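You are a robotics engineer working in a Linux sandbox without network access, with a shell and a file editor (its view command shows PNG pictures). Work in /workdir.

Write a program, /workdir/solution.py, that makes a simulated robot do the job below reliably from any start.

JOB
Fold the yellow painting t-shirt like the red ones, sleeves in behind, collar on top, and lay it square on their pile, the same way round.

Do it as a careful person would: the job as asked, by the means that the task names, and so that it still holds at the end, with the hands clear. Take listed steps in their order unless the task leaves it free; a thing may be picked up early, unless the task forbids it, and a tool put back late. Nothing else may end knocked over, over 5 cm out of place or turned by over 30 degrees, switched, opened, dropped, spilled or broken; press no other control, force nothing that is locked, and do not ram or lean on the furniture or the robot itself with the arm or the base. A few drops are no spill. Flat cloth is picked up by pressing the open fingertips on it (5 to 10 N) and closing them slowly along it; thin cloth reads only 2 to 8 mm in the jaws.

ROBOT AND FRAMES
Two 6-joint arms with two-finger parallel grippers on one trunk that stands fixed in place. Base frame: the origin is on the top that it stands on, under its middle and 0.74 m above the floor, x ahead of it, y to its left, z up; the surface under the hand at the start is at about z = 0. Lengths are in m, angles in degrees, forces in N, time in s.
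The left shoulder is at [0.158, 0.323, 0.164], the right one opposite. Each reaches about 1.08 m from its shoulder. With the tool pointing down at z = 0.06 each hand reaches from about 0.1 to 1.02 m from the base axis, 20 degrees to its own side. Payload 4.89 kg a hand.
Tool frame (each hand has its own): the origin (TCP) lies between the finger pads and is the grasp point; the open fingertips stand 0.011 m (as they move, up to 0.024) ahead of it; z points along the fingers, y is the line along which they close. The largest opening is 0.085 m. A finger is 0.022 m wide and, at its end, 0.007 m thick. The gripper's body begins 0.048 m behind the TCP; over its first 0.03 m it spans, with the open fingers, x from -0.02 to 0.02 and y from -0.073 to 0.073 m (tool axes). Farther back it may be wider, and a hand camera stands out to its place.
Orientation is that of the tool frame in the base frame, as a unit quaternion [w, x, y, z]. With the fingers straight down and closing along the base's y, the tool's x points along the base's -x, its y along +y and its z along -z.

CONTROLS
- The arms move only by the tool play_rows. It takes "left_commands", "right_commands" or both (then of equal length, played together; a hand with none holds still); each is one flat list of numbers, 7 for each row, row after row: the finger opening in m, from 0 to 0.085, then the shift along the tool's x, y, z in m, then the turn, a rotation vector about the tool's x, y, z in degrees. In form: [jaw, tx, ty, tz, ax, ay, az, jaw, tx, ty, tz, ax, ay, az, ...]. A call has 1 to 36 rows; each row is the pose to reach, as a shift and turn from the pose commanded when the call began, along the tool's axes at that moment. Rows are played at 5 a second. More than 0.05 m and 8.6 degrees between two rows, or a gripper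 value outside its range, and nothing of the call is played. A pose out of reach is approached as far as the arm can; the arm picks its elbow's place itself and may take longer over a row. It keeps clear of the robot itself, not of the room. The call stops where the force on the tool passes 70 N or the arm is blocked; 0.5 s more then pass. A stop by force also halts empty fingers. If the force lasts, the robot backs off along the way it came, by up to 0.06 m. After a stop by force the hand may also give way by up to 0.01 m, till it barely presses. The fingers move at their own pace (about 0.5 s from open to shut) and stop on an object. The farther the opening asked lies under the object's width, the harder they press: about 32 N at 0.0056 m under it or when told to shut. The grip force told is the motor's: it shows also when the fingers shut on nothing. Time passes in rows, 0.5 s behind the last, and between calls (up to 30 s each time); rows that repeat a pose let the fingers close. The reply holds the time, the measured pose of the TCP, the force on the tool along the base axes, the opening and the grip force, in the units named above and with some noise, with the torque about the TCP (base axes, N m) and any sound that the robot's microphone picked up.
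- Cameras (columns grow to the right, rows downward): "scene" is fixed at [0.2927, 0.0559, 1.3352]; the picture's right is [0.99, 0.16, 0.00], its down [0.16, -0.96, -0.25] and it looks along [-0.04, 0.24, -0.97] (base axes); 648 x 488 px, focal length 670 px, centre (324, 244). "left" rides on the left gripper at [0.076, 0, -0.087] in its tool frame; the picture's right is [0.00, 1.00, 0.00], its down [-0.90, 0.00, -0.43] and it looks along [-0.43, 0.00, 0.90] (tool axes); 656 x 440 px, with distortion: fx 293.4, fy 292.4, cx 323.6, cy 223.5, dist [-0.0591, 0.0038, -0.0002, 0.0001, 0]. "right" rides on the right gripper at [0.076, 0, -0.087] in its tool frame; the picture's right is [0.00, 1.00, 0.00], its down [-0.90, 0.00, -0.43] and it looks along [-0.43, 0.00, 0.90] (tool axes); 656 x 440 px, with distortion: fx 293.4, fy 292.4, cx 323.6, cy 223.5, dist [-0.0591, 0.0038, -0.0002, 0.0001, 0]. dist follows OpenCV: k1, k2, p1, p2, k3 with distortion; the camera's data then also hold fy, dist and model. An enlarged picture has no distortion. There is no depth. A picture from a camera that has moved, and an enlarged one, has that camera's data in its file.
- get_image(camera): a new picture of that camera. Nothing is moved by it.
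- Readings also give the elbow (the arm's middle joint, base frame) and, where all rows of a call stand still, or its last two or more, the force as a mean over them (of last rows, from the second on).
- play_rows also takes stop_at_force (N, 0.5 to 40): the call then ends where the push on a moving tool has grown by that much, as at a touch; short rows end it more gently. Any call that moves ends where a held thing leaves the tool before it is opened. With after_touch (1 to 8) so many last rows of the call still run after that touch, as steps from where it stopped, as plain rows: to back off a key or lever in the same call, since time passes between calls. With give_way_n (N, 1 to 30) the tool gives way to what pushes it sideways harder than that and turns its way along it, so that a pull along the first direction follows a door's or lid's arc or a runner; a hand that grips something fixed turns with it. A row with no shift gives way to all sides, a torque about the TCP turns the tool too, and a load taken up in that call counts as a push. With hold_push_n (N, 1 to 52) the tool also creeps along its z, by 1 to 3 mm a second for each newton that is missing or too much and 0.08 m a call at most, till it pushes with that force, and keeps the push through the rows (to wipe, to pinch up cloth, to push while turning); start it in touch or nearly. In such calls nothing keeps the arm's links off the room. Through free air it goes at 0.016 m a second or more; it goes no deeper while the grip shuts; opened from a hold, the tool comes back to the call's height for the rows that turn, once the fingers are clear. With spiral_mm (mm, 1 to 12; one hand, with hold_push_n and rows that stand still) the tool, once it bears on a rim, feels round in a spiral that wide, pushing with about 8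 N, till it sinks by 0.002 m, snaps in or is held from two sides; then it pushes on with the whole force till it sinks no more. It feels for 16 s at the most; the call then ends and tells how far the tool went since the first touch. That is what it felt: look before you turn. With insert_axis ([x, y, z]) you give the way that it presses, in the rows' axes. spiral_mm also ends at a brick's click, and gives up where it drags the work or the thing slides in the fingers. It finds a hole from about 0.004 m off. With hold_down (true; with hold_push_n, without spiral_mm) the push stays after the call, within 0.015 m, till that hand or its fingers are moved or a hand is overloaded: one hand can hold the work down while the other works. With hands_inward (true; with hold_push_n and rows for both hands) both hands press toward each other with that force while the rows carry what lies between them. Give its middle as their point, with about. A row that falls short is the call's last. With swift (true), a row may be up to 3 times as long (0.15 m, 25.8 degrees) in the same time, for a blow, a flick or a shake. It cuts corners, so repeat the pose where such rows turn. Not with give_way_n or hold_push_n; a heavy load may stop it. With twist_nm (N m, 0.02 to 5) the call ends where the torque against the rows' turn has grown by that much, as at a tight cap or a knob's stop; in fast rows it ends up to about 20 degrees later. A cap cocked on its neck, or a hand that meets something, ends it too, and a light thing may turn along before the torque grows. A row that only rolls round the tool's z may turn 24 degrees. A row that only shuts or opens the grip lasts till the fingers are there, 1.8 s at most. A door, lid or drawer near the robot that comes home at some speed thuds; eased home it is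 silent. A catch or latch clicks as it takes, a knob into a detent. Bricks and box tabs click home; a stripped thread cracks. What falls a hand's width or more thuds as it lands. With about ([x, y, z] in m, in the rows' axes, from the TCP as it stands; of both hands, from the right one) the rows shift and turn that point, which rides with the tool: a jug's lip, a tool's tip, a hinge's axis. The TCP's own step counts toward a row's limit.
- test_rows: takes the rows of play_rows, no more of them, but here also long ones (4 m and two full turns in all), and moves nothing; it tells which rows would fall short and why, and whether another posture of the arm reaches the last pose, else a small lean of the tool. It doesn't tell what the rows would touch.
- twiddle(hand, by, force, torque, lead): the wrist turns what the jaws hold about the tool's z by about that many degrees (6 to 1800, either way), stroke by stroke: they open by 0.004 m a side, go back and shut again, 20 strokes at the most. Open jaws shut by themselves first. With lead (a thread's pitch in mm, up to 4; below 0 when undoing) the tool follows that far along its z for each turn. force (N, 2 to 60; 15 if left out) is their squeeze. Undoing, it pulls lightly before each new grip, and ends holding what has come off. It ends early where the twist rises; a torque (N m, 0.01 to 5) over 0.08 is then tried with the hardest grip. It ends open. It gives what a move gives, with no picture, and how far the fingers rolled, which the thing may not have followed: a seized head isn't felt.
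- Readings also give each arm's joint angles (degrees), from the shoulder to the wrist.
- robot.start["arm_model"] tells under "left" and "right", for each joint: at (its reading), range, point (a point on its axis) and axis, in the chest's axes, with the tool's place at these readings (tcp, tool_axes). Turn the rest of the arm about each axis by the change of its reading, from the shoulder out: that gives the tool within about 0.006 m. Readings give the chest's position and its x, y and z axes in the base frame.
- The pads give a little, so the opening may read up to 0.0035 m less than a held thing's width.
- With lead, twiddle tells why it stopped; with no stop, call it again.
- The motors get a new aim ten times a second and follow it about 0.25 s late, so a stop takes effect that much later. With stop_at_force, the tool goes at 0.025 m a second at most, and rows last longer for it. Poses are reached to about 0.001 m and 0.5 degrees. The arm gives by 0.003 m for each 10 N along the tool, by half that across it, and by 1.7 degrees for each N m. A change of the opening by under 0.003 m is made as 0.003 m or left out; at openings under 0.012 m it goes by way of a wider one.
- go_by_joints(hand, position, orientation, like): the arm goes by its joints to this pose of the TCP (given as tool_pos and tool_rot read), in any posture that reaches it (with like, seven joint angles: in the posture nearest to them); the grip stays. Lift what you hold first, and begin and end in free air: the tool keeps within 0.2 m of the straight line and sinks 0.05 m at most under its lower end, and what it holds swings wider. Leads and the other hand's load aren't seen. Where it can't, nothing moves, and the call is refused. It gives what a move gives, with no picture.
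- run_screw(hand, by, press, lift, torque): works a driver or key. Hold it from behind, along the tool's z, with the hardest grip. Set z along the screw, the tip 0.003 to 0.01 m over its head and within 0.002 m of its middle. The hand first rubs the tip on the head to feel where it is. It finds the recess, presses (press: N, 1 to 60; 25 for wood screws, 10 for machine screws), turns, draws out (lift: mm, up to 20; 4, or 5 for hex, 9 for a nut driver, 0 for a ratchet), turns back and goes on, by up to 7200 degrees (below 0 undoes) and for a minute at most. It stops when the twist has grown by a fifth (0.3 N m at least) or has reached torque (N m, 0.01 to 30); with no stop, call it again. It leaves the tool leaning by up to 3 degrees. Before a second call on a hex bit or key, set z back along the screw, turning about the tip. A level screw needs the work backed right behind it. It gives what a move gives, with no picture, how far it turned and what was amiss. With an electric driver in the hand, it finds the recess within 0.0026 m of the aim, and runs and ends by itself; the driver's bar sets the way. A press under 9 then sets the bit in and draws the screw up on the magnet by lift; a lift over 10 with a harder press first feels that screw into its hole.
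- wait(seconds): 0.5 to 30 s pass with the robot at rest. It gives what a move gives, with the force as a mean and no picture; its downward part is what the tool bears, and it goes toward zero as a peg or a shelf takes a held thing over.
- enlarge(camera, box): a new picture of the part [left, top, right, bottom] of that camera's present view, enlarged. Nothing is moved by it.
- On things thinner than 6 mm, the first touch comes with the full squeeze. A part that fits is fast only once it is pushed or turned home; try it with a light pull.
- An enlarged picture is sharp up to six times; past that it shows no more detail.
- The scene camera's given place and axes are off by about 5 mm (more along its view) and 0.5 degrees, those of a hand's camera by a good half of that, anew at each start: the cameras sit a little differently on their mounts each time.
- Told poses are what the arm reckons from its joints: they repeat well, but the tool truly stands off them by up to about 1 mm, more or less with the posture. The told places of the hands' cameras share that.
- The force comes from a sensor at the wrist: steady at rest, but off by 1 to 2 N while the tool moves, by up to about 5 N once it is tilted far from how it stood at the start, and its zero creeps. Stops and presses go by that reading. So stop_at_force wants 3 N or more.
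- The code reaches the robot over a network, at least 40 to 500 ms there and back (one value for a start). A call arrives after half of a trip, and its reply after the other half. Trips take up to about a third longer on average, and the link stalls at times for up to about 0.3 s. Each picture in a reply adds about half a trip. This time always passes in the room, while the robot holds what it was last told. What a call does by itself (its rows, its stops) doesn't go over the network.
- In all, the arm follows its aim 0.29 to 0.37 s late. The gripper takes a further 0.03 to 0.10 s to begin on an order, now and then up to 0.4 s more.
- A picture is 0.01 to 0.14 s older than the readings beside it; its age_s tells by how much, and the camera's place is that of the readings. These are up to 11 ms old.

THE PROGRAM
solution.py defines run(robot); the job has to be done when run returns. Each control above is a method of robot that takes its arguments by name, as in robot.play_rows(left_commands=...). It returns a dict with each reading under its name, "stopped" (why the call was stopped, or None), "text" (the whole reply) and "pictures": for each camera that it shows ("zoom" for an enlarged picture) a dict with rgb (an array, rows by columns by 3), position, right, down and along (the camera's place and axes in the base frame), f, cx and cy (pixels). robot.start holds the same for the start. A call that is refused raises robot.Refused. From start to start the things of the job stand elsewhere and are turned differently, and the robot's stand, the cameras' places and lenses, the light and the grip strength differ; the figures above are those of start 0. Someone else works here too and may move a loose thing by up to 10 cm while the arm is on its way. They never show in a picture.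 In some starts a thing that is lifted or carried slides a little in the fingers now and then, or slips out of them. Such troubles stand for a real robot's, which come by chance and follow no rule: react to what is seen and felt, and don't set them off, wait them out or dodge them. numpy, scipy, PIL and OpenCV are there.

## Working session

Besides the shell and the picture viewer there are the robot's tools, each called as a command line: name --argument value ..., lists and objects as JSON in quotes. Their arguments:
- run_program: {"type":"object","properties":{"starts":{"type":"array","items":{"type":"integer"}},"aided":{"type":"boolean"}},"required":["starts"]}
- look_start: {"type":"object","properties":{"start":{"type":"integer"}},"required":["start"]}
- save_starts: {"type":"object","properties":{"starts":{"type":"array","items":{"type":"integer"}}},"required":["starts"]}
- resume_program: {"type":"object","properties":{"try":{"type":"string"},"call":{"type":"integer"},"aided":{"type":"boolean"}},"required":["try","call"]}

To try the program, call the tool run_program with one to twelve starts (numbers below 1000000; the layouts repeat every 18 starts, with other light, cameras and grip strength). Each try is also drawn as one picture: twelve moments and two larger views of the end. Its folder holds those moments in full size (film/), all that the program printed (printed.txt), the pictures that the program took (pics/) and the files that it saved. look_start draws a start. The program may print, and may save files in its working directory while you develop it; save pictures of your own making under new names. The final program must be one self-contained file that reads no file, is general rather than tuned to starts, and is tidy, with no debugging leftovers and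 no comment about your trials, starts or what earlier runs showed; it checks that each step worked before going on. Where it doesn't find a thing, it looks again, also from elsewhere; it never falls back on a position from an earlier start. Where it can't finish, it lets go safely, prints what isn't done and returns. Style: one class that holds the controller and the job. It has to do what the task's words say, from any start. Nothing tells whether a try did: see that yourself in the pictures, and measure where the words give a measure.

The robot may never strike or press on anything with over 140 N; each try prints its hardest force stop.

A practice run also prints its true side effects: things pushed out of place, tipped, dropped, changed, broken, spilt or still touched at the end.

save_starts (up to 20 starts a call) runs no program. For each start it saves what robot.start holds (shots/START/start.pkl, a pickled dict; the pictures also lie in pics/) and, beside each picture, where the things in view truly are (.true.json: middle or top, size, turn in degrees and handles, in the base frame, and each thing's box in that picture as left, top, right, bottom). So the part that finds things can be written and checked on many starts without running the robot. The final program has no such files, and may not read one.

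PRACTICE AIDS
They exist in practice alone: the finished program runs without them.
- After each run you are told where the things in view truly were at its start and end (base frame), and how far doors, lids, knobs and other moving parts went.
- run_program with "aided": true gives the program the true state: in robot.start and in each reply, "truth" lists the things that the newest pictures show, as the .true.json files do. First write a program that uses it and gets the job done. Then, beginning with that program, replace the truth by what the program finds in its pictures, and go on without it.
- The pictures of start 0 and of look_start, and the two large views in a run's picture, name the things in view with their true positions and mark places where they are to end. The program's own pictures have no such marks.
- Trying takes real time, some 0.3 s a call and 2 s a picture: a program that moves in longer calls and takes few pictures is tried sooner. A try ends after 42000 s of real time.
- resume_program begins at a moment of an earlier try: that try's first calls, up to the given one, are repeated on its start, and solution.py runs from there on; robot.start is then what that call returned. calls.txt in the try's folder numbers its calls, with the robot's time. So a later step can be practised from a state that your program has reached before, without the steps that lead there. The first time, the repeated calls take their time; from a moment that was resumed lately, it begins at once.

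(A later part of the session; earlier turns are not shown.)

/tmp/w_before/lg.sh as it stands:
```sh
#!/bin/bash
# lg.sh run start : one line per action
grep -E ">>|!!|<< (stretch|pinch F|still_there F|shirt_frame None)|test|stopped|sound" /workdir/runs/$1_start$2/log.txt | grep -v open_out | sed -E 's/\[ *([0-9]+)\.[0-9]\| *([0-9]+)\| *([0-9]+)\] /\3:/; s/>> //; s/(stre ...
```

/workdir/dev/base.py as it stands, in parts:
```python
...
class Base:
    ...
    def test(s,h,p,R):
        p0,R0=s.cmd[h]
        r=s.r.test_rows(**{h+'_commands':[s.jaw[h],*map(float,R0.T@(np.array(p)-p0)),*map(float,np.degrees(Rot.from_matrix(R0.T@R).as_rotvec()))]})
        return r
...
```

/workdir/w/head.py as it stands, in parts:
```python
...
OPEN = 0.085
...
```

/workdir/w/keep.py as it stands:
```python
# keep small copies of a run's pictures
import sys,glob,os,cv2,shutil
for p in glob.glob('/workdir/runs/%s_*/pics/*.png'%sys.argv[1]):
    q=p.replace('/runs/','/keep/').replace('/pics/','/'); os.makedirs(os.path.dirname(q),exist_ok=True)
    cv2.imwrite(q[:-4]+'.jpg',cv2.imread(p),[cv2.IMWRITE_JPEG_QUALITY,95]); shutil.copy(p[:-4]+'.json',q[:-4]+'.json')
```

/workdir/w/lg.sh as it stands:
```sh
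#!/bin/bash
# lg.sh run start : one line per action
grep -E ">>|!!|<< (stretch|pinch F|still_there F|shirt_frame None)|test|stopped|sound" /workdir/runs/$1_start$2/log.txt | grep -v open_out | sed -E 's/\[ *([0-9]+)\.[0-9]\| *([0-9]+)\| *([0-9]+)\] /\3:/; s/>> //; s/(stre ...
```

run_program --starts '[156,157,158,159,160,161,162,163,164,165,167,169]' --aided true

```text
start 156: the program ran to its end; ended at 284 s after 145 calls; force stops 0; side effects: none; picture: runs/033_start156/film.png
truly, at the start (base frame, m): painting t-shirt middle [0.207, 0.162, 0.026], its own corners (two of the hem, then the upper outer ends) [[0.191, 0.171, 0.001], [0.216, 0.109, 0.001], [0.232, 0.07, 0.005], [0.153, 0.245, 0.001]], the middle of its top edge [0.19, 0.048, 0.001], 24% lying open; folded red t-shirt middle [0.33, 0.444, 0.031], turned 74.0 degrees; folded red t-shirt middle [0.321, 0.443, 0.01], turned 72.0 degrees; teal box left front ear middle [0.42, 0.622, 0.002], turned to -0.0 degrees (shut 90.0, open 0.0); teal box left side middle [0.332, 0.622, 0.002], turned to 0.0 degrees (shut 90.0, open 0.0); teal box left back ear middle [0.247, 0.622, 0.002], turned to 0.0 degrees (shut 90.0, open 0.0); teal box front wall middle [0.418, 0.745, 0.002], turned to -0.0 degrees (shut 90.0, open 0.0); teal box wall top middle [0.443, 0.745, 0.002], turned to -0.0 degrees (shut 90.0, open 0.0); teal box inner wall middle [0.467, 0.745, 0.002], turned to 0.0 degrees (shut 90.0, open 0.0)
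truly, at the end (base frame, m): painting t-shirt middle [0.295, -0.076, 0.008], its own corners (two of the hem, then the upper outer ends) [[0.201, 0.158, 0.009], [0.47, 0.091, 0.012], [0.471, -0.205, 0.023], [0.27, -0.108, 0.001]], the middle of its top edge [0.267, -0.135, 0.01], 61% lying open; folded red t-shirt middle [0.321, 0.443, 0.01], turned 72.0 degrees; folded red t-shirt middle [0.33, 0.444, 0.031], turned 74.0 degrees
truly, parts that move: teal box left front ear turns from 90 (shut) to 0 (open) degrees: -0 at the start, -0 to -0 on the way, -0 at the end; teal box left side turns from 90 (shut) to 0 (open) degrees: 0 at the start, 0 to 0 on the way, 0 at the end; teal box left back ear turns from 90 (shut) to 0 (open) degrees: 0 at the start, 0 to 0 on the way, 0 at the end; teal box front wall turns from 90 (shut) to 0 (open) degrees: -0 at the start, -0 to -0 on the way, -0 at the end; teal box wall top turns from 90 (shut) to 0 (open) degrees: -0 at the start, -0 to -0 on the way, -0 at the end; teal box inner wall turns from 90 (shut) to 0 (open) degrees: 0 at the start, 0 to 0 on the way, 0 at the end; teal box left lid wing turns from 90 (shut) to 0 (open) degrees: 0 at the start, 0 to 0 on the way, 0 at the end; teal box back wall turns from 90 (shut) to 0 (open) degrees: -0 at the start, -0 to -0 on the way, -0 at the end
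Starting over: drill.
stopped at first mishap

start 157: the program ran to its end; ended at 294 s after 135 calls; force stops 0; side effects: none; picture: runs/033_start157/film.png
truly, at the start (base frame, m): painting t-shirt middle [0.334, 0.178, 0.026], its own corners (two of the hem, then the upper outer ends) [[0.319, 0.19, 0.001], [0.334, 0.125, 0.001], [0.345, 0.084, 0.005], [0.292, 0.268, 0.001]], the middle of its top edge [0.301, 0.068, 0.001], 24% lying open; teal box left side middle [0.382, 0.672, 0.002], turned to 0.0 degrees (shut 90.0, open 0.0); folded red t-shirt middle [0.294, 0.497, 0.031], turned 108.0 degrees; teal box left front ear middle [0.47, 0.672, 0.002], turned to -0.0 degrees (shut 90.0, open 0.0); teal box left back ear middle [0.297, 0.672, 0.002], turned to 0.0 degrees (shut 90.0, open 0.0); folded red t-shirt middle [0.285, 0.486, 0.01], turned 106.0 degrees; teal box middle [0.382, 0.795, 0.002], turned 90.0 degrees; teal box left lid wing middle [0.213, 0.682, 0.002], turned to 0.0 degrees (shut 90.0, open 0.0); teal box front wall middle [0.468, 0.795, 0.002], turned to -0.0 degrees (shut 90.0, open 0.0); teal box wall top middle [0.493, 0.795, 0.002], turned to -0.0 degrees (shut 90.0, open 0.0); teal box back wall middle [0.296, 0.795, 0.002], turned to -0.0 degrees (shut 90.0, open 0.0); teal box inner wall middle [0.517, 0.795, 0.002], turned to 0.0 degrees (shut 90.0, open 0.0); teal box lid middle [0.216, 0.795, 0.002], turned to -0.0 degrees (shut 90.0, open 0.0); teal box right side middle [0.382, 0.918, 0.002], turned to 0.0 degrees (shut 90.0, open 0.0)
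truly, at the end (base frame, m): painting t-shirt middle [0.314, 0.513, 0.053], its own corners (two of the hem, then the upper outer ends) [[0.244, 0.442, 0.045], [0.22, 0.552, 0.045], [0.273, 0.444, 0.063], [0.259, 0.554, 0.054]], the middle of its top edge [0.199, 0.479, 0.035], 29% lying open; folded red t-shirt middle [0.314, 0.509, 0.031], turned 107.0 degrees; folded red t-shirt middle [0.305, 0.501, 0.01], turned 106.0 degrees; teal box left side middle [0.382, 0.672, 0.002], turned to 0.0 degrees (shut 90.0, open 0.0); teal box left front ear middle [0.47, 0.672, 0.002], turned to -0.0 degrees (shut 90.0, open 0.0); teal box left back ear middle [0.297, 0.672, 0.002], turned to 0.0 degrees (shut 90.0, open 0.0); teal box left lid wing middle [0.213, 0.682, 0.002], turned to 0.0 degrees (shut 90.0, open 0.0); teal box middle [0.382, 0.795, 0.002], turned 90.0 degrees; teal box front wall middle [0.468, 0.795, 0.002], turned to -0.0 degrees (shut 90.0, open 0.0); teal box wall top middle [0.493, 0.795, 0.002], turned to -0.0 degrees (shut 90.0, open 0.0); teal box inner wall middle [0.517, 0.795, 0.002], turned to 0.0 degrees (shut 90.0, open 0.0)
truly, parts that move: teal box left side turns from 90 (shut) to 0 (open) degrees: 0 at the start, 0 to 0 on the way, 0 at the end; teal box left front ear turns from 90 (shut) to 0 (open) degrees: -0 at the start, -0 to -0 on the way, -0 at the end; teal box left back ear turns from 90 (shut) to 0 (open) degrees: 0 at the start, 0 to 0 on the way, 0 at the end; teal box left lid wing turns from 90 (shut) to 0 (open) degrees: 0 at the start, 0 to 0 on the way, 0 at the end; teal box front wall turns from 90 (shut) to 0 (open) degrees: -0 at the start, -0 to -0 on the way, -0 at the end; teal box wall top turns from 90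 (shut) to 0 (open) degrees: -0 at the start, -0 to -0 on the way, -0 at the end; teal box back wall turns from 90 (shut) to 0 (open) degrees: -0 at the start, -0 to -0 on the way, -0 at the end; teal box inner wall turns from 90 (shut) to 0 (open) degrees: 0 at the start, 0 to 0 on the way, 0 at the end

start 158: the program ran to its end; ended at 228 s after 118 calls; force stops 0; side effects: none; picture: runs/033_start158/film.png
truly, at the start (base frame, m): painting t-shirt middle [0.158, 0.15, 0.026], its own corners (two of the hem, then the upper outer ends) [[0.139, 0.151, 0.001], [0.189, 0.107, 0.001], [0.222, 0.079, 0.005], [0.072, 0.199, 0.001]], the middle of its top edge [0.195, 0.041, 0.001], 24% lying open; folded red t-shirt middle [0.324, 0.462, 0.031], turned 117.0 degrees; teal box left front ear middle [0.42, 0.622, 0.002], turned to -0.0 degrees (shut 90.0, open 0.0); folded red t-shirt middle [0.317, 0.457, 0.01], turned 114.0 degrees; teal box left side middle [0.332, 0.622, 0.002], turned to 0.0 degrees (shut 90.0, open 0.0); teal box left back ear middle [0.247, 0.622, 0.002], turned to 0.0 degrees (shut 90.0, open 0.0); teal box wall top middle [0.443, 0.745, 0.002], turned to -0.0 degrees (shut 90.0, open 0.0); teal box front wall middle [0.418, 0.745, 0.002], turned to -0.0 degrees (shut 90.0, open 0.0); teal box inner wall middle [0.467, 0.745, 0.002], turned to 0.0 degrees (shut 90.0, open 0.0); teal box middle [0.332, 0.745, 0.002], turned 90.0 degrees; teal box back wall middle [0.246, 0.745, 0.002], turned to -0.0 degrees (shut 90.0, open 0.0); teal box left lid wing middle [0.163, 0.632, 0.002], turned to 0.0 degrees (shut 90.0, open 0.0)
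truly, at the end (base frame, m): painting t-shirt middle [0.326, 0.468, 0.056], its own corners (two of the hem, then the upper outer ends) [[0.302, 0.434, 0.051], [0.244, 0.508, 0.046], [0.258, 0.424, 0.063], [0.269, 0.466, 0.045]], the middle of its top edge [0.206, 0.428, 0.029], 30% lying open; folded red t-shirt middle [0.324, 0.462, 0.031], turned 117.0 degrees; folded red t-shirt middle [0.317, 0.457, 0.01], turned 114.0 degrees; teal box left front ear middle [0.42, 0.622, 0.002], turned to -0.0 degrees (shut 90.0, open 0.0); teal box left side middle [0.332, 0.622, 0.002], turned to 0.0 degrees (shut 90.0, open 0.0); teal box left back ear middle [0.247, 0.622, 0.002], turned to 0.0 degrees (shut 90.0, open 0.0); teal box front wall middle [0.418, 0.745, 0.002], turned to -0.0 degrees (shut 90.0, open 0.0); teal box wall top middle [0.443, 0.745, 0.002], turned to -0.0 degrees (shut 90.0, open 0.0); teal box inner wall middle [0.467, 0.745, 0.002], turned to 0.0 degrees (shut 90.0, open 0.0); teal box left lid wing middle [0.163, 0.632, 0.002], turned to 0.0 degrees (shut 90.0, open 0.0); teal box middle [0.332, 0.745, 0.002], turned 90.0 degrees; teal box back wall middle [0.246, 0.745, 0.002], turned to -0.0 degrees (shut 90.0, open 0.0)
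truly, parts that move: teal box left front ear turns from 90 (shut) to 0 (open) degrees: -0 at the start, -0 to -0 on the way, -0 at the end; teal box left side turns from 90 (shut) to 0 (open) degrees: 0 at the start, 0 to 0 on the way, 0 at the end; teal box left back ear turns from 90 (shut) to 0 (open) degrees: 0 at the start, 0 to 0 on the way, 0 at the end; teal box wall top turns from 90 (shut) to 0 (open) degrees: -0 at the start, -0 to -0 on the way, -0 at the end; teal box front wall turns from 90 (shut) to 0 (open) degrees: -0 at the start, -0 to -0 on the way, -0 at the end; teal box inner wall turns from 90 (shut) to 0 (open) degrees: 0 at the start, 0 to 0 on the way, 0 at the end; teal box back wall turns from 90 (shut) to 0 (open) degrees: -0 at the start, -0 to -0 on the way, -0 at the end; teal box left lid wing turns from 90 (shut) to 0 (open) degrees: 0 at the start, 0 to 0 on the way, 0 at the end

start 159: the program ran to its end; ended at 316 s after 153 calls; force stops 0; side effects: none; picture: runs/033_start159/film.png
truly, at the start (base frame, m): painting t-shirt middle [0.316, 0.325, 0.026], its own corners (two of the hem, then the upper outer ends) [[0.299, 0.332, 0.001], [0.331, 0.274, 0.001], [0.352, 0.237, 0.005], [0.252, 0.4, 0.001]], the middle of its top edge [0.314, 0.21, 0.001], 24% lying open; folded red t-shirt middle [0.369, 0.607, 0.031], turned 123.0 degrees; folded red t-shirt middle [0.364, 0.601, 0.01], turned 121.0 degrees; teal box left front ear middle [0.47, 0.772, 0.002], turned to -0.0 degrees (shut 90.0, open 0.0); teal box left side middle [0.382, 0.772, 0.002], turned to 0.0 degrees (shut 90.0, open 0.0); teal box left back ear middle [0.297, 0.772, 0.002], turned to 0.0 degrees (shut 90.0, open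 0.0); teal box left lid wing middle [0.213, 0.782, 0.002], turned to 0.0 degrees (shut 90.0, open 0.0); teal box front wall middle [0.468, 0.895, 0.002], turned to -0.0 degrees (shut 90.0, open 0.0); teal box middle [0.382, 0.895, 0.002], turned 90.0 degrees; teal box wall top middle [0.493, 0.895, 0.002], turned to -0.0 degrees (shut 90.0, open 0.0); teal box inner wall middle [0.517, 0.895, 0.002], turned to 0.0 degrees (shut 90.0, open 0.0); teal box back wall middle [0.296, 0.895, 0.002], turned to -0.0 degrees (shut 90.0, open 0.0)
truly, at the end (base frame, m): painting t-shirt middle [0.367, -0.119, 0.015], its own corners (two of the hem, then the upper outer ends) [[0.442, 0.098, 0.005], [0.323, 0.066, 0.006], [0.292, -0.098, 0.006], [0.414, -0.094, 0.001]], the middle of its top edge [0.309, -0.233, 0.002], 38% lying open
truly, parts that move: teal box left front ear turns from 90 (shut) to 0 (open) degrees: -0 at the start, -0 to -0 on the way, -0 at the end; teal box left side turns from 90 (shut) to 0 (open) degrees: 0 at the start, 0 to 0 on the way, 0 at the end; teal box left back ear turns from 90 (shut) to 0 (open) degrees: 0 at the start, 0 to 0 on the way, 0 at the end; teal box left lid wing turns from 90 (shut) to 0 (open) degrees: 0 at the start, 0 to 0 on the way, 0 at the end; teal box front wall turns from 90 (shut) to 0 (open) degrees: -0 at the start, -0 to -0 on the way, -0 at the end; teal box wall top turns from 90 (shut) to 0 (open) degrees: -0 at the start, -0 to -0 on the way, -0 at the end; teal box inner wall turns from 90 (shut) to 0 (open) degrees: 0 at the start, 0 to 0 on the way, 0 at the end; teal box back wall turns from 90 (shut) to 0 (open) degrees: -0 at the start, -0 to -0 on the way, -0 at the end
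Starting over: the shirt does not lie square on the pile.
stopped at first mishap

start 160: the program ran to its end; ended at 315 s after 144 calls; force stops 0; side effects: none; picture: runs/033_start160/film.png
truly, at the start (base frame, m): painting t-shirt middle [0.215, 0.122, 0.026], its own corners (two of the hem, then the upper outer ends) [[0.196, 0.121, 0.001], [0.25, 0.082, 0.001], [0.285, 0.058, 0.005], [0.125, 0.162, 0.001]], the middle of its top edge [0.262, 0.017, 0.001], 24% lying open; folded red t-shirt middle [0.387, 0.447, 0.031], turned 69.0 degrees; teal box left side middle [0.382, 0.622, 0.002], turned to 0.0 degrees (shut 90.0, open 0.0); teal box left front ear middle [0.47, 0.622, 0.002], turned to -0.0 degrees (shut 90.0, open 0.0); folded red t-shirt middle [0.377, 0.443, 0.01], turned 67.0 degrees; teal box left back ear middle [0.297, 0.622, 0.002], turned to 0.0 degrees (shut 90.0, open 0.0); teal box middle [0.382, 0.745, 0.002], turned 90.0 degrees; teal box front wall middle [0.467, 0.745, 0.002], turned to -0.0 degrees (shut 90.0, open 0.0); teal box wall top middle [0.492, 0.745, 0.002], turned to -0.0 degrees (shut 90.0, open 0.0); teal box inner wall middle [0.517, 0.745, 0.002], turned to 0.0 degrees (shut 90.0, open 0.0); teal box left lid wing middle [0.213, 0.632, 0.002], turned to 0.0 degrees (shut 90.0, open 0.0); teal box back wall middle [0.296, 0.745, 0.002], turned to -0.0 degrees (shut 90.0, open 0.0); teal box lid middle [0.215, 0.745, 0.002], turned to -0.0 degrees (shut 90.0, open 0.0); teal box right side middle [0.382, 0.868, 0.002], turned to 0.0 degrees (shut 90.0, open 0.0); teal box right front ear middle [0.47, 0.868, 0.002], turned to -0.0 degrees (shut 90.0, open 0.0); teal box right back ear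 middle [0.297, 0.868, 0.002], turned to 0.0 degrees (shut 90.0, open 0.0)
truly, at the end (base frame, m): painting t-shirt middle [0.29, -0.005, 0.012], its own corners (two of the hem, then the upper outer ends) [[0.251, 0.215, 0.003], [0.351, 0.174, 0.009], [0.303, -0.126, 0.014], [0.456, -0.041, 0.009]], the middle of its top edge [0.249, -0.194, 0.002], 43% lying open; folded red t-shirt middle [0.377, 0.443, 0.01], turned 67.0 degrees; folded red t-shirt middle [0.387, 0.447, 0.031], turned 69.0 degrees; teal box left back ear middle [0.297, 0.622, 0.002], turned to 0.0 degrees (shut 90.0, open 0.0); teal box left lid wing middle [0.213, 0.632, 0.002], turned to 0.0 degrees (shut 90.0, open 0.0); teal box left side middle [0.382, 0.622, 0.002], turned to 0.0 degrees (shut 90.0, open 0.0)
truly, parts that move: teal box left side turns from 90 (shut) to 0 (open) degrees: 0 at the start, 0 to 0 on the way, 0 at the end; teal box left front ear turns from 90 (shut) to 0 (open) degrees: -0 at the start, -0 to -0 on the way, -0 at the end; teal box left back ear turns from 90 (shut) to 0 (open) degrees: 0 at the start, 0 to 0 on the way, 0 at the end; teal box front wall turns from 90 (shut) to 0 (open) degrees: -0 at the start, -0 to -0 on the way, -0 at the end; teal box wall top turns from 90 (shut) to 0 (open) degrees: -0 at the start, -0 to -0 on the way, -0 at the end; teal box inner wall turns from 90 (shut) to 0 (open) degrees: 0 at the start, 0 to 0 on the way, 0 at the end; teal box left lid wing turns from 90 (shut) to 0 (open) degrees: 0 at the start, 0 to 0 on the way, 0 at the end; teal box back wall turns from 90 (shut) to 0 (open) degrees: -0 at the start, -0 to -0 on the way, -0 at the end
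Starting over: drill.
stopped at first mishap

start 161: the program ran to its end; ended at 237 s after 119 calls; force stops 0; side effects: none; picture: runs/033_start161/film.png
truly, at the start (base frame, m): painting t-shirt middle [0.183, 0.163, 0.026], its own corners (two of the hem, then the upper outer ends) [[0.169, 0.176, 0.001], [0.178, 0.109, 0.001], [0.184, 0.068, 0.005], [0.15, 0.256, 0.001]], the middle of its top edge [0.139, 0.056, 0.001], 24% lying open; teal box left front ear middle [0.42, 0.622, 0.002], turned to -0.0 degrees (shut 90.0, open 0.0); teal box inner wall middle [0.467, 0.745, 0.002], turned to 0.0 degrees (shut 90.0, open 0.0); teal box wall top middle [0.443, 0.745, 0.002], turned to -0.0 degrees (shut 90.0, open 0.0); teal box front wall middle [0.418, 0.745, 0.002], turned to -0.0 degrees (shut 90.0, open 0.0); teal box left side middle [0.332, 0.622, 0.002], turned to 0.0 degrees (shut 90.0, open 0.0); folded red t-shirt middle [0.352, 0.467, 0.031], turned 93.0 degrees; teal box middle [0.332, 0.745, 0.002], turned 90.0 degrees; folded red t-shirt middle [0.34, 0.461, 0.01], turned 91.0 degrees; teal box left back ear middle [0.247, 0.622, 0.002], turned to 0.0 degrees (shut 90.0, open 0.0); teal box right front ear middle [0.42, 0.868, 0.002], turned to -0.0 degrees (shut 90.0, open 0.0); teal box back wall middle [0.246, 0.745, 0.002], turned to -0.0 degrees (shut 90.0, open 0.0); teal box right side middle [0.332, 0.868, 0.002], turned to 0.0 degrees (shut 90.0, open 0.0)
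truly, at the end (base frame, m): painting t-shirt middle [0.35, 0.464, 0.055], its own corners (two of the hem, then the upper outer ends) [[0.299, 0.422, 0.053], [0.28, 0.505, 0.054], [0.28, 0.455, 0.063], [0.308, 0.472, 0.056]], the middle of its top edge [0.23, 0.484, 0.027], 29% lying open; folded red t-shirt middle [0.352, 0.467, 0.031], turned 93.0 degrees; folded red t-shirt middle [0.34, 0.461, 0.01], turned 91.0 degrees; teal box left front ear middle [0.42, 0.622, 0.002], turned to -0.0 degrees (shut 90.0, open 0.0); teal box left side middle [0.332, 0.622, 0.002], turned to 0.0 degrees (shut 90.0, open 0.0); teal box left back ear middle [0.247, 0.622, 0.002], turned to 0.0 degrees (shut 90.0, open 0.0); teal box front wall middle [0.418, 0.745, 0.002], turned to -0.0 degrees (shut 90.0, open 0.0); teal box wall top middle [0.443, 0.745, 0.002], turned to -0.0 degrees (shut 90.0, open 0.0); teal box inner wall middle [0.467, 0.745, 0.002], turned to 0.0 degrees (shut 90.0, open 0.0); teal box left lid wing middle [0.163, 0.632, 0.002], turned to 0.0 degrees (shut 90.0, open 0.0); teal box middle [0.332, 0.745, 0.002], turned 90.0 degrees; teal box back wall middle [0.246, 0.745, 0.002], turned to -0.0 degrees (shut 90.0, open 0.0)
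truly, parts that move: teal box left front ear turns from 90 (shut) to 0 (open) degrees: -0 at the start, -0 to -0 on the way, -0 at the end; teal box inner wall turns from 90 (shut) to 0 (open) degrees: 0 at the start, 0 to 0 on the way, 0 at the end; teal box wall top turns from 90 (shut) to 0 (open) degrees: -0 at the start, -0 to -0 on the way, -0 at the end; teal box front wall turns from 90 (shut) to 0 (open) degrees: -0 at the start, -0 to -0 on the way, -0 at the end; teal box left side turns from 90 (shut) to 0 (open) degrees: 0 at the start, 0 to 0 on the way, 0 at the end; teal box left back ear turns from 90 (shut) to 0 (open) degrees: 0 at the start, 0 to 0 on the way, 0 at the end; teal box right front ear turns from 90 (shut) to 0 (open) degrees: -0 at the start, -0 to -0 on the way, -0 at the end; teal box back wall turns from 90 (shut) to 0 (open) degrees: -0 at the start, -0 to -0 on the way, -0 at the end

start 162: the program ran to its end; ended at 308 s after 153 calls; force stops 0; side effects: none; picture: runs/033_start162/film.png
truly, at the start (base frame, m): painting t-shirt middle [0.231, 0.147, 0.026], its own corners (two of the hem, then the upper outer ends) [[0.212, 0.146, 0.001], [0.266, 0.107, 0.001], [0.301, 0.082, 0.005], [0.141, 0.188, 0.001]], the middle of its top edge [0.277, 0.042, 0.001], 24% lying open; folded red t-shirt middle [0.31, 0.433, 0.031], turned 85.0 degrees; folded red t-shirt middle [0.3, 0.435, 0.01], turned 83.0 degrees; teal box left side middle [0.382, 0.622, 0.002], turned to 0.0 degrees (shut 90.0, open 0.0); teal box left front ear middle [0.47, 0.622, 0.002], turned to -0.0 degrees (shut 90.0, open 0.0); teal box left back ear middle [0.297, 0.622, 0.002], turned to 0.0 degrees (shut 90.0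, open 0.0); teal box left lid wing middle [0.213, 0.632, 0.002], turned to 0.0 degrees (shut 90.0, open 0.0); teal box middle [0.382, 0.745, 0.002], turned 90.0 degrees; teal box front wall middle [0.468, 0.745, 0.002], turned to -0.0 degrees (shut 90.0, open 0.0); teal box wall top middle [0.493, 0.745, 0.002], turned to -0.0 degrees (shut 90.0, open 0.0); teal box inner wall middle [0.517, 0.745, 0.002], turned to 0.0 degrees (shut 90.0, open 0.0); teal box back wall middle [0.296, 0.745, 0.002], turned to -0.0 degrees (shut 90.0, open 0.0); teal box lid middle [0.216, 0.745, 0.002], turned to -0.0 degrees (shut 90.0, open 0.0)
truly, at the end (base frame, m): painting t-shirt middle [0.311, 0.434, 0.056], its own corners (two of the hem, then the upper outer ends) [[0.224, 0.39, 0.052], [0.232, 0.504, 0.048], [0.238, 0.423, 0.062], [0.266, 0.484, 0.058]], the middle of its top edge [0.197, 0.433, 0.042], 28% lying open; folded red t-shirt middle [0.31, 0.433, 0.031], turned 85.0 degrees; folded red t-shirt middle [0.3, 0.435, 0.01], turned 83.0 degrees; teal box left side middle [0.382, 0.622, 0.002], turned to 0.0 degrees (shut 90.0, open 0.0); teal box left front ear middle [0.47, 0.622, 0.002], turned to -0.0 degrees (shut 90.0, open 0.0); teal box left back ear middle [0.297, 0.622, 0.002], turned to 0.0 degrees (shut 90.0, open 0.0); teal box left lid wing middle [0.213, 0.632, 0.002], turned to 0.0 degrees (shut 90.0, open 0.0); teal box middle [0.382, 0.745, 0.002], turned 90.0 degrees; teal box front wall middle [0.468, 0.745, 0.002], turned to -0.0 degrees (shut 90.0, open 0.0); teal box wall top middle [0.493, 0.745, 0.002], turned to -0.0 degrees (shut 90.0, open 0.0); teal box inner wall middle [0.517, 0.745, 0.002], turned to 0.0 degrees (shut 90.0, open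 0.0); teal box back wall middle [0.296, 0.745, 0.002], turned to -0.0 degrees (shut 90.0, open 0.0); teal box lid middle [0.216, 0.745, 0.002], turned to -0.0 degrees (shut 90.0, open 0.0)
truly, parts that move: teal box left side turns from 90 (shut) to 0 (open) degrees: 0 at the start, 0 to 0 on the way, 0 at the end; teal box left front ear turns from 90 (shut) to 0 (open) degrees: -0 at the start, -0 to -0 on the way, -0 at the end; teal box left back ear turns from 90 (shut) to 0 (open) degrees: 0 at the start, 0 to 0 on the way, 0 at the end; teal box left lid wing turns from 90 (shut) to 0 (open) degrees: 0 at the start, 0 to 0 on the way, 0 at the end; teal box front wall turns from 90 (shut) to 0 (open) degrees: -0 at the start, -0 to -0 on the way, -0 at the end; teal box wall top turns from 90 (shut) to 0 (open) degrees: -0 at the start, -0 to -0 on the way, -0 at the end; teal box inner wall turns from 90 (shut) to 0 (open) degrees: 0 at the start, 0 to 0 on the way, 0 at the end; teal box back wall turns from 90 (shut) to 0 (open) degrees: -0 at the start, -0 to -0 on the way, -0 at the end

start 163: the program ran to its end; ended at 222 s after 106 calls; force stops 0; side effects: none; picture: runs/033_start163/film.png
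truly, at the start (base frame, m): painting t-shirt middle [0.223, 0.215, 0.026], its own corners (two of the hem, then the upper outer ends) [[0.209, 0.227, 0.001], [0.222, 0.161, 0.001], [0.231, 0.12, 0.005], [0.185, 0.306, 0.001]], the middle of its top edge [0.186, 0.106, 0.001], 24% lying open; folded red t-shirt middle [0.325, 0.494, 0.031], turned 61.0 degrees; teal box left front ear middle [0.42, 0.672, 0.002], turned to -0.0 degrees (shut 90.0, open 0.0); teal box left side middle [0.332, 0.672, 0.002], turned to 0.0 degrees (shut 90.0, open 0.0); folded red t-shirt middle [0.316, 0.491, 0.01], turned 58.0 degrees; teal box left back ear middle [0.247, 0.672, 0.002], turned to 0.0 degrees (shut 90.0, open 0.0); teal box front wall middle [0.418, 0.795, 0.002], turned to -0.0 degrees (shut 90.0, open 0.0); teal box wall top middle [0.443, 0.795, 0.002], turned to -0.0 degrees (shut 90.0, open 0.0); teal box inner wall middle [0.467, 0.795, 0.002], turned to 0.0 degrees (shut 90.0, open 0.0); teal box middle [0.332, 0.795, 0.002], turned 90.0 degrees; teal box back wall middle [0.246, 0.795, 0.002], turned to -0.0 degrees (shut 90.0, open 0.0); teal box left lid wing middle [0.163, 0.682, 0.002], turned to 0.0 degrees (shut 90.0, open 0.0)
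truly, at the end (base frame, m): painting t-shirt middle [0.306, 0.003, 0.005], its own corners (two of the hem, then the upper outer ends) [[0.499, -0.162, 0.002], [0.522, 0.152, 0.001], [0.223, 0.252, 0.018], [0.221, -0.235, 0.005]], the middle of its top edge [0.294, 0.006, 0.007], 74% lying open; folded red t-shirt middle [0.316, 0.491, 0.01], turned 58.0 degrees; folded red t-shirt middle [0.325, 0.494, 0.031], turned 61.0 degrees
truly, parts that move: teal box left front ear turns from 90 (shut) to 0 (open) degrees: -0 at the start, -0 to -0 on the way, -0 at the end; teal box left side turns from 90 (shut) to 0 (open) degrees: 0 at the start, 0 to 0 on the way, 0 at the end; teal box left back ear turns from 90 (shut) to 0 (open) degrees: 0 at the start, 0 to 0 on the way, 0 at the end; teal box front wall turns from 90 (shut) to 0 (open) degrees: -0 at the start, -0 to -0 on the way, -0 at the end; teal box wall top turns from 90 (shut) to 0 (open) degrees: -0 at the start, -0 to -0 on the way, -0 at the end; teal box inner wall turns from 90 (shut) to 0 (open) degrees: 0 at the start, 0 to 0 on the way, 0 at the end; teal box back wall turns from 90 (shut) to 0 (open) degrees: -0 at the start, -0 to -0 on the way, -0 at the end; teal box left lid wing turns from 90 (shut) to 0 (open) degrees: 0 at the start, 0 to 0 on the way, 0 at the end
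stopped at first mishap

start 164: the program ran to its end; ended at 243 s after 118 calls; force stops 0; side effects: none; picture: runs/033_start164/film.png
truly, at the start (base frame, m): painting t-shirt middle [0.33, 0.189, 0.026], its own corners (two of the hem, then the upper outer ends) [[0.316, 0.202, 0.001], [0.324, 0.135, 0.001], [0.33, 0.094, 0.005], [0.298, 0.282, 0.001]], the middle of its top edge [0.285, 0.083, 0.001], 24% lying open; folded red t-shirt middle [0.321, 0.476, 0.031], turned 113.0 degrees; teal box left front ear middle [0.47, 0.672, 0.002], turned to -0.0 degrees (shut 90.0, open 0.0); teal box left side middle [0.382, 0.672, 0.002], turned to 0.0 degrees (shut 90.0, open 0.0); folded red t-shirt middle [0.314, 0.469, 0.01], turned 111.0 degrees; teal box left back ear middle [0.297, 0.672, 0.002], turned to 0.0 degrees (shut 90.0, open 0.0); teal box front wall middle [0.467, 0.795, 0.002], turned to -0.0 degrees (shut 90.0, open 0.0); teal box wall top middle [0.492, 0.795, 0.002], turned to -0.0 degrees (shut 90.0, open 0.0); teal box middle [0.382, 0.795, 0.002], turned 90.0 degrees; teal box inner wall middle [0.517, 0.795, 0.002], turned to 0.0 degrees (shut 90.0, open 0.0); teal box left lid wing middle [0.213, 0.682, 0.002], turned to 0.0 degrees (shut 90.0, open 0.0); teal box back wall middle [0.296, 0.795, 0.002], turned to -0.0 degrees (shut 90.0, open 0.0); teal box lid middle [0.215, 0.795, 0.002], turned to -0.0 degrees (shut 90.0, open 0.0)
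truly, at the end (base frame, m): painting t-shirt middle [0.333, 0.479, 0.055], its own corners (two of the hem, then the upper outer ends) [[0.259, 0.411, 0.051], [0.226, 0.509, 0.053], [0.289, 0.436, 0.056], [0.288, 0.502, 0.055]], the middle of its top edge [0.236, 0.422, 0.043], 27% lying open; folded red t-shirt middle [0.321, 0.476, 0.031], turned 113.0 degrees; folded red t-shirt middle [0.314, 0.469, 0.01], turned 111.0 degrees; teal box left side middle [0.382, 0.672, 0.002], turned to 0.0 degrees (shut 90.0, open 0.0); teal box left front ear middle [0.47, 0.672, 0.002], turned to -0.0 degrees (shut 90.0, open 0.0); teal box left back ear middle [0.297, 0.672, 0.002], turned to 0.0 degrees (shut 90.0, open 0.0); teal box left lid wing middle [0.213, 0.682, 0.002], turned to 0.0 degrees (shut 90.0, open 0.0); teal box middle [0.382, 0.795, 0.002], turned 90.0 degrees; teal box front wall middle [0.467, 0.795, 0.002], turned to -0.0 degrees (shut 90.0, open 0.0); teal box wall top middle [0.492, 0.795, 0.002], turned to -0.0 degrees (shut 90.0, open 0.0); teal box inner wall middle [0.517, 0.795, 0.002], turned to 0.0 degrees (shut 90.0, open 0.0)
truly, parts that move: teal box left front ear turns from 90 (shut) to 0 (open) degrees: -0 at the start, -0 to -0 on the way, -0 at the end; teal box left side turns from 90 (shut) to 0 (open) degrees: 0 at the start, 0 to 0 on the way, 0 at the end; teal box left back ear turns from 90 (shut) to 0 (open) degrees: 0 at the start, 0 to 0 on the way, 0 at the end; teal box front wall turns from 90 (shut) to 0 (open) degrees: -0 at the start, -0 to -0 on the way, -0 at the end; teal box wall top turns from 90 (shut) to 0 (open) degrees: -0 at the start, -0 to -0 on the way, -0 at the end; teal box inner wall turns from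 90 (shut) to 0 (open) degrees: 0 at the start, 0 to 0 on the way, 0 at the end; teal box left lid wing turns from 90 (shut) to 0 (open) degrees: 0 at the start, 0 to 0 on the way, 0 at the end; teal box back wall turns from 90 (shut) to 0 (open) degrees: -0 at the start, -0 to -0 on the way, -0 at the end

start 165: the program ran to its end; ended at 101 s after 53 calls; force stops 0; side effects: none; picture: runs/033_start165/film.png
truly, at the start (base frame, m): painting t-shirt middle [0.266, -0.272, 0.026], its own corners (two of the hem, then the upper outer ends) [[0.284, -0.278, 0.001], [0.248, -0.221, 0.001], [0.224, -0.186, 0.005], [0.335, -0.342, 0.001]], the middle of its top edge [0.261, -0.157, 0.001], 24% lying open; folded red t-shirt middle [0.269, -0.588, 0.031], turned -88.0 degrees; folded red t-shirt middle [0.279, -0.584, 0.01], turned -91.0 degrees; teal box left lid wing middle [0.288, -0.782, 0.002], turned to 0.0 degrees (shut 90.0, open 0.0)
truly, at the end (base frame, m): painting t-shirt middle [0.315, 0.019, 0.008], its own corners (two of the hem, then the upper outer ends) [[0.414, -0.003, 0.01], [0.229, -0.245, 0.012], [0.516, -0.082, 0.003], [0.222, 0.192, 0.01]], the middle of its top edge [0.41, 0.156, 0.003], 59% lying open
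truly, parts that move: teal box left lid wing turns from 90 (shut) to 0 (open) degrees: 0 at the start, 0 to 0 on the way, 0 at the end; teal box left back ear turns from 90 (shut) to 0 (open) degrees: 0 at the start, 0 to 0 on the way, 0 at the end; teal box left side turns from 90 (shut) to 0 (open) degrees: 0 at the start, 0 to 0 on the way, 0 at the end; teal box lid turns from 90 (shut) to 0 (open) degrees: -0 at the start, -0 to -0 on the way, -0 at the end; teal box lid flap turns from 90 (shut) to 0 (open) degrees: 0 at the start, 0 to 0 on the way, 0 at the end; teal box back wall turns from 90 (shut) to 0 (open) degrees: -0 at the start, -0 to -0 on the way, -0 at the end
Starting over: the fingers did not catch the cloth to spread the shirt.
stopped at first mishap

start 167: the program ran to its end; ended at 307 s after 148 calls; force stops 0; side effects: none; picture: runs/033_start167/film.png
truly, at the start (base frame, m): painting t-shirt middle [0.312, 0.192, 0.026], its own corners (two of the hem, then the upper outer ends) [[0.293, 0.194, 0.001], [0.34, 0.146, 0.001], [0.37, 0.117, 0.005], [0.23, 0.247, 0.001]], the middle of its top edge [0.341, 0.08, 0.001], 24% lying open; folded red t-shirt middle [0.292, 0.461, 0.031], turned 93.0 degrees; folded red t-shirt middle [0.282, 0.456, 0.01], turned 90.0 degrees; teal box left front ear middle [0.47, 0.672, 0.002], turned to -0.0 degrees (shut 90.0, open 0.0); teal box left side middle [0.382, 0.672, 0.002], turned to 0.0 degrees (shut 90.0, open 0.0); teal box left back ear middle [0.297, 0.672, 0.002], turned to 0.0 degrees (shut 90.0, open 0.0); teal box left lid wing middle [0.213, 0.682, 0.002], turned to 0.0 degrees (shut 90.0, open 0.0); teal box front wall middle [0.468, 0.795,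 0.002], turned to -0.0 degrees (shut 90.0, open 0.0); teal box wall top middle [0.493, 0.795, 0.002], turned to -0.0 degrees (shut 90.0, open 0.0); teal box middle [0.382, 0.795, 0.002], turned 90.0 degrees; teal box inner wall middle [0.517, 0.795, 0.002], turned to 0.0 degrees (shut 90.0, open 0.0); teal box back wall middle [0.296, 0.795, 0.002], turned to -0.0 degrees (shut 90.0, open 0.0)
truly, at the end (base frame, m): painting t-shirt middle [0.373, -0.118, 0.017], its own corners (two of the hem, then the upper outer ends) [[0.48, 0.07, 0.002], [0.353, 0.064, 0.017], [0.343, -0.183, 0.007], [0.385, -0.05, 0.014]], the middle of its top edge [0.301, -0.21, 0.002], 30% lying open
truly, parts that move: teal box left front ear turns from 90 (shut) to 0 (open) degrees: -0 at the start, -0 to -0 on the way, -0 at the end; teal box left side turns from 90 (shut) to 0 (open) degrees: 0 at the start, 0 to 0 on the way, 0 at the end; teal box left back ear turns from 90 (shut) to 0 (open) degrees: 0 at the start, 0 to 0 on the way, 0 at the end; teal box left lid wing turns from 90 (shut) to 0 (open) degrees: 0 at the start, 0 to 0 on the way, 0 at the end; teal box front wall turns from 90 (shut) to 0 (open) degrees: -0 at the start, -0 to -0 on the way, -0 at the end; teal box wall top turns from 90 (shut) to 0 (open) degrees: -0 at the start, -0 to -0 on the way, -0 at the end; teal box inner wall turns from 90 (shut) to 0 (open) degrees: 0 at the start, 0 to 0 on the way, 0 at the end; teal box back wall turns from 90 (shut) to 0 (open) degrees: -0 at the start, -0 to -0 on the way, -0 at the end
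Starting over: drill.
stopped at first mishap

start 169: the program ran to its end; ended at 292 s after 162 calls; force stops 0; side effects: none; picture: runs/033_start169/film.png
truly, at the start (base frame, m): painting t-shirt middle [0.275, -0.308, 0.026], its own corners (two of the hem, then the upper outer ends) [[0.293, -0.313, 0.001], [0.256, -0.258, 0.001], [0.233, -0.223, 0.005], [0.345, -0.378, 0.001]], the middle of its top edge [0.269, -0.193, 0.001], 24% lying open; folded red t-shirt middle [0.255, -0.633, 0.031], turned -67.0 degrees; folded red t-shirt middle [0.263, -0.626, 0.01], turned -69.0 degrees; teal box left lid wing middle [0.288, -0.782, 0.002], turned to 0.0 degrees (shut 90.0, open 0.0)
truly, at the end (base frame, m): painting t-shirt middle [0.258, -0.648, 0.057], its own corners (two of the hem, then the upper outer ends) [[0.308, -0.585, 0.053], [0.356, -0.656, 0.045], [0.295, -0.645, 0.057], [0.254, -0.625, 0.049]], the middle of its top edge [0.353, -0.586, 0.043], 27% lying open; folded red t-shirt middle [0.262, -0.645, 0.031], turned -58.0 degrees; folded red t-shirt middle [0.263, -0.647, 0.01], turned -63.0 degrees
truly, parts that move: teal box left lid wing turns from 90 (shut) to 0 (open) degrees: 0 at the start, 0 to 0 on the way, 0 at the end; teal box left back ear turns from 90 (shut) to 0 (open) degrees: 0 at the start, 0 to 0 on the way, -0 at the end; teal box lid turns from 90 (shut) to 0 (open) degrees: -0 at the start, -0 to -0 on the way, 0 at the end; teal box lid flap turns from 90 (shut) to 0 (open) degrees: 0 at the start, 0 to 0 on the way, 0 at the end; teal box back wall turns from 90 (shut) to 0 (open) degrees: -0 at the start, -0 to -0 on the way, -0 at the end; teal box left side turns from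 90 (shut) to 0 (open) degrees: 0 at the start, 0 to 0 on the way, -0 at the end; teal box left front ear turns from 90 (shut) to 0 (open) degrees: -0 at the start, -0 to -0 on the way, -0 at the end; teal box front wall turns from 90 (shut) to 0 (open) degrees: -0 at the start, -0 to -0 on the way, -0 at the end
```

```bash
cd /workdir/w; python3 keep.py 033 >/dev/null 2>&1; cat > ll.sh <<'E'
#!/bin/bash
for d in /workdir/runs/$1_start*; do s=${d##*start}; echo -n "$s "; ./lg.sh $1 $s 110 | sed -E 's/[0-9]+:test[^;]*;( short[^;]*;)?/t/g; s/[0-9]+://g; s/stretch //g; s/rows [^;]*;/F;/g; s/fold_side;fold_side;fold_up;stack;fetch_pile/FOLD/; s/trail;spread;(0.[0-9]+);spread;(0.[0-9]+);lay_by_hem;0.[0-9]+/OPEN(\1 \2)/' | tr '\n' ' ' | cut -c1-420; echo; done
E
chmod +x ll.sh; ./ll.sh 033 | grep .; python3 g5.py 033:{156,157,158,159,160,161,162,164,167,169} | cut -c1-170 | sed 's/with red.*\]\]//'
```

```text
156 trail;return_pile;spread;0.432;spread;0.432;lay_by_hem;0.284;FOLD;check_stack on the pile;put_down on the pile;return_pile on the pile;trail on the pile;F;return_pile;spread;0.342; [284.3|6247|145] r 
157 trail;return_pile;spread;0.432;spread;0.393;lay_by_hem;0.284;FOLD;slide;fetch_pile;check_stack on the pile;return_pile on the pile;slide on the pile;return_pile on the pile; [294.2|5370|135] r 
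158 trail;return_pile;spread;0.432;spread;0.432;lay_by_hem;0.282;FOLD;check_stack on the pile;return_pile on the pile; [227.9|5031|118] r 
159 trail;return_pile;spread;0.445;spread;0.432;lay_by_hem;0.284;FOLD;slide;fetch_pile;check_stack on the pile;!! check_stack the shirt does not lie square on the pile;put_down on the pile;return_pile on the pile;slide on the pile;return_pile on the pile;trail on the pile;F; [315.7|6068|153] r 
160 trail;return_pile;spread;0.413;spread;0.413;lay_by_hem;0.284;FOLD;check_stack on the pile;put_down on the pile;return_pile on the pile;trail on the pile;F;return_pile;spread;0.410; [314.6|6322|144] r 
161 trail;return_pile;spread;0.432;spread;0.432;lay_by_hem;0.284;FOLD;check_stack on the pile;return_pile on the pile; [237.3|5079|119] r 
162 trail;return_pile;spread;F;0.432;trail;return_pile;spread;0.46;spread;0.432;lay_by_hem;0.284;FOLD;check_stack on the pile;return_pile on the pile; [308.2|6125|153] r 
163 trail;return_pile;spread;0.413;spread;0.432;lay_by_hem;0.284;shirt_frame None;trail;return_pile;spread;0.46;spread;0.445; [221.8|5351|106] r 
164 trail;return_pile;spread;0.413;spread;0.432;lay_by_hem;0.284;FOLD;check_stack on the pile;return_pile on the pile; [242.4|5195|118] r 
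165 trail;return_pile;spread;0.445;spread;still_there False;spread;still_there False;spread;still_there False;!! spread the fingers did not catch the cloth to spread the shirt; [100.0|1789| 53] ! 
167 trail;return_pile;spread;0.445;spread;0.432;lay_by_hem;0.284;FOLD;slide;fetch_pile;check_stack on the pile;put_down on the pile;return_pile on the pile;slide on the pile;return_pile on the pile;trail on the pile;F; [306.6|5601|148] r 
169 trail;return_pile;spread;0.432;spread;0.432;lay_by_hem;0.284;fold_side;fold_side;ttttttttfold_up;stack;fetch_pile;slide;fetch_pile;ttcheck_stack on the pile;return_pile on the pile;slide on the pile;return_pile on the pile;slide on the pile;return_pile on the pile; [291.9|5042|162] r 
033:156 table [[-0.016, -0.033], [-0.003, -0.013]] gaps 0.0155 out 0.016
033:156 pile [  0.326   0.446 344.364] [[0.002, -0.008], [-0.006, -0.001]]  True out 0.005
033:157 table [[-0.01, -0.008], [-0.003, -0.022]] gaps 0.0156 out 0.014
033:157 pile [ 0.319  0.46  20.781] [[0.005, -0.007], [-0.003, 0.012]]  True out 0.044
033:158 table [[-0.014, -0.036], [-0.003, -0.035]] gaps 0.0232 out 0.016
033:158 pile [ 0.322  0.466 26.283] [[0.003, -0.009], [0.006, 0.008]]  True out 0.004
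033:159 table [[-0.015, -0.026], [-0.001, -0.05]] gaps 0.0271 out 0.026
033:159 pile [ 0.39   0.485 24.999] [[0.001, 0.002], [0.006, 0.02]]  True out 0.061
033:160 table [[-0.008, -0.021], [0.001, -0.008]] gaps 0.0144 out 0.014
033:160 pile [  0.382   0.447 339.516] [[0.008, 0.001], [-0.009, 0.005]]  True out 0.047
033:161 table [[-0.017, -0.05], [-0.001, -0.039]] gaps 0.0279 out 0.018
033:161 pile [0.348 0.465 3.136] [[0.01, 0.001], [-0.0, 0.003]]  True out 0.007
033:162 table [[-0.013, -0.007], [-0.002, 0.003]] gaps 0.0064 out 0.008
033:162 pile [  0.308   0.437 356.787] [[0.005, 0.003], [-0.004, 0.018]]  True out 0.030
033:164 table [[-0.015, -0.008], [-0.003, -0.025]] gaps 0.0172 out 0.018
033:164 pile [ 0.319  0.48  23.69 ] [[-0.01, 0.002], [0.006, 0.003]]  True out 0.037
033:167 table [[-0.012, -0.002], [-0.004, 0.001]] gaps 0.0047 out 0.010
033:167 pile [0.32  0.383 6.45 ] [[-0.003, -0.001], [-0.004, 0.009]]  True out 0.042
033:169 table [[-0.09, -0.008], [-0.002, -0.001]] gaps 0.0242 out 0.015
033:169 pile [  0.503  -0.35  225.715] [[0.0, -0.007], [0.004, 0.0]]  True out 0.059
```

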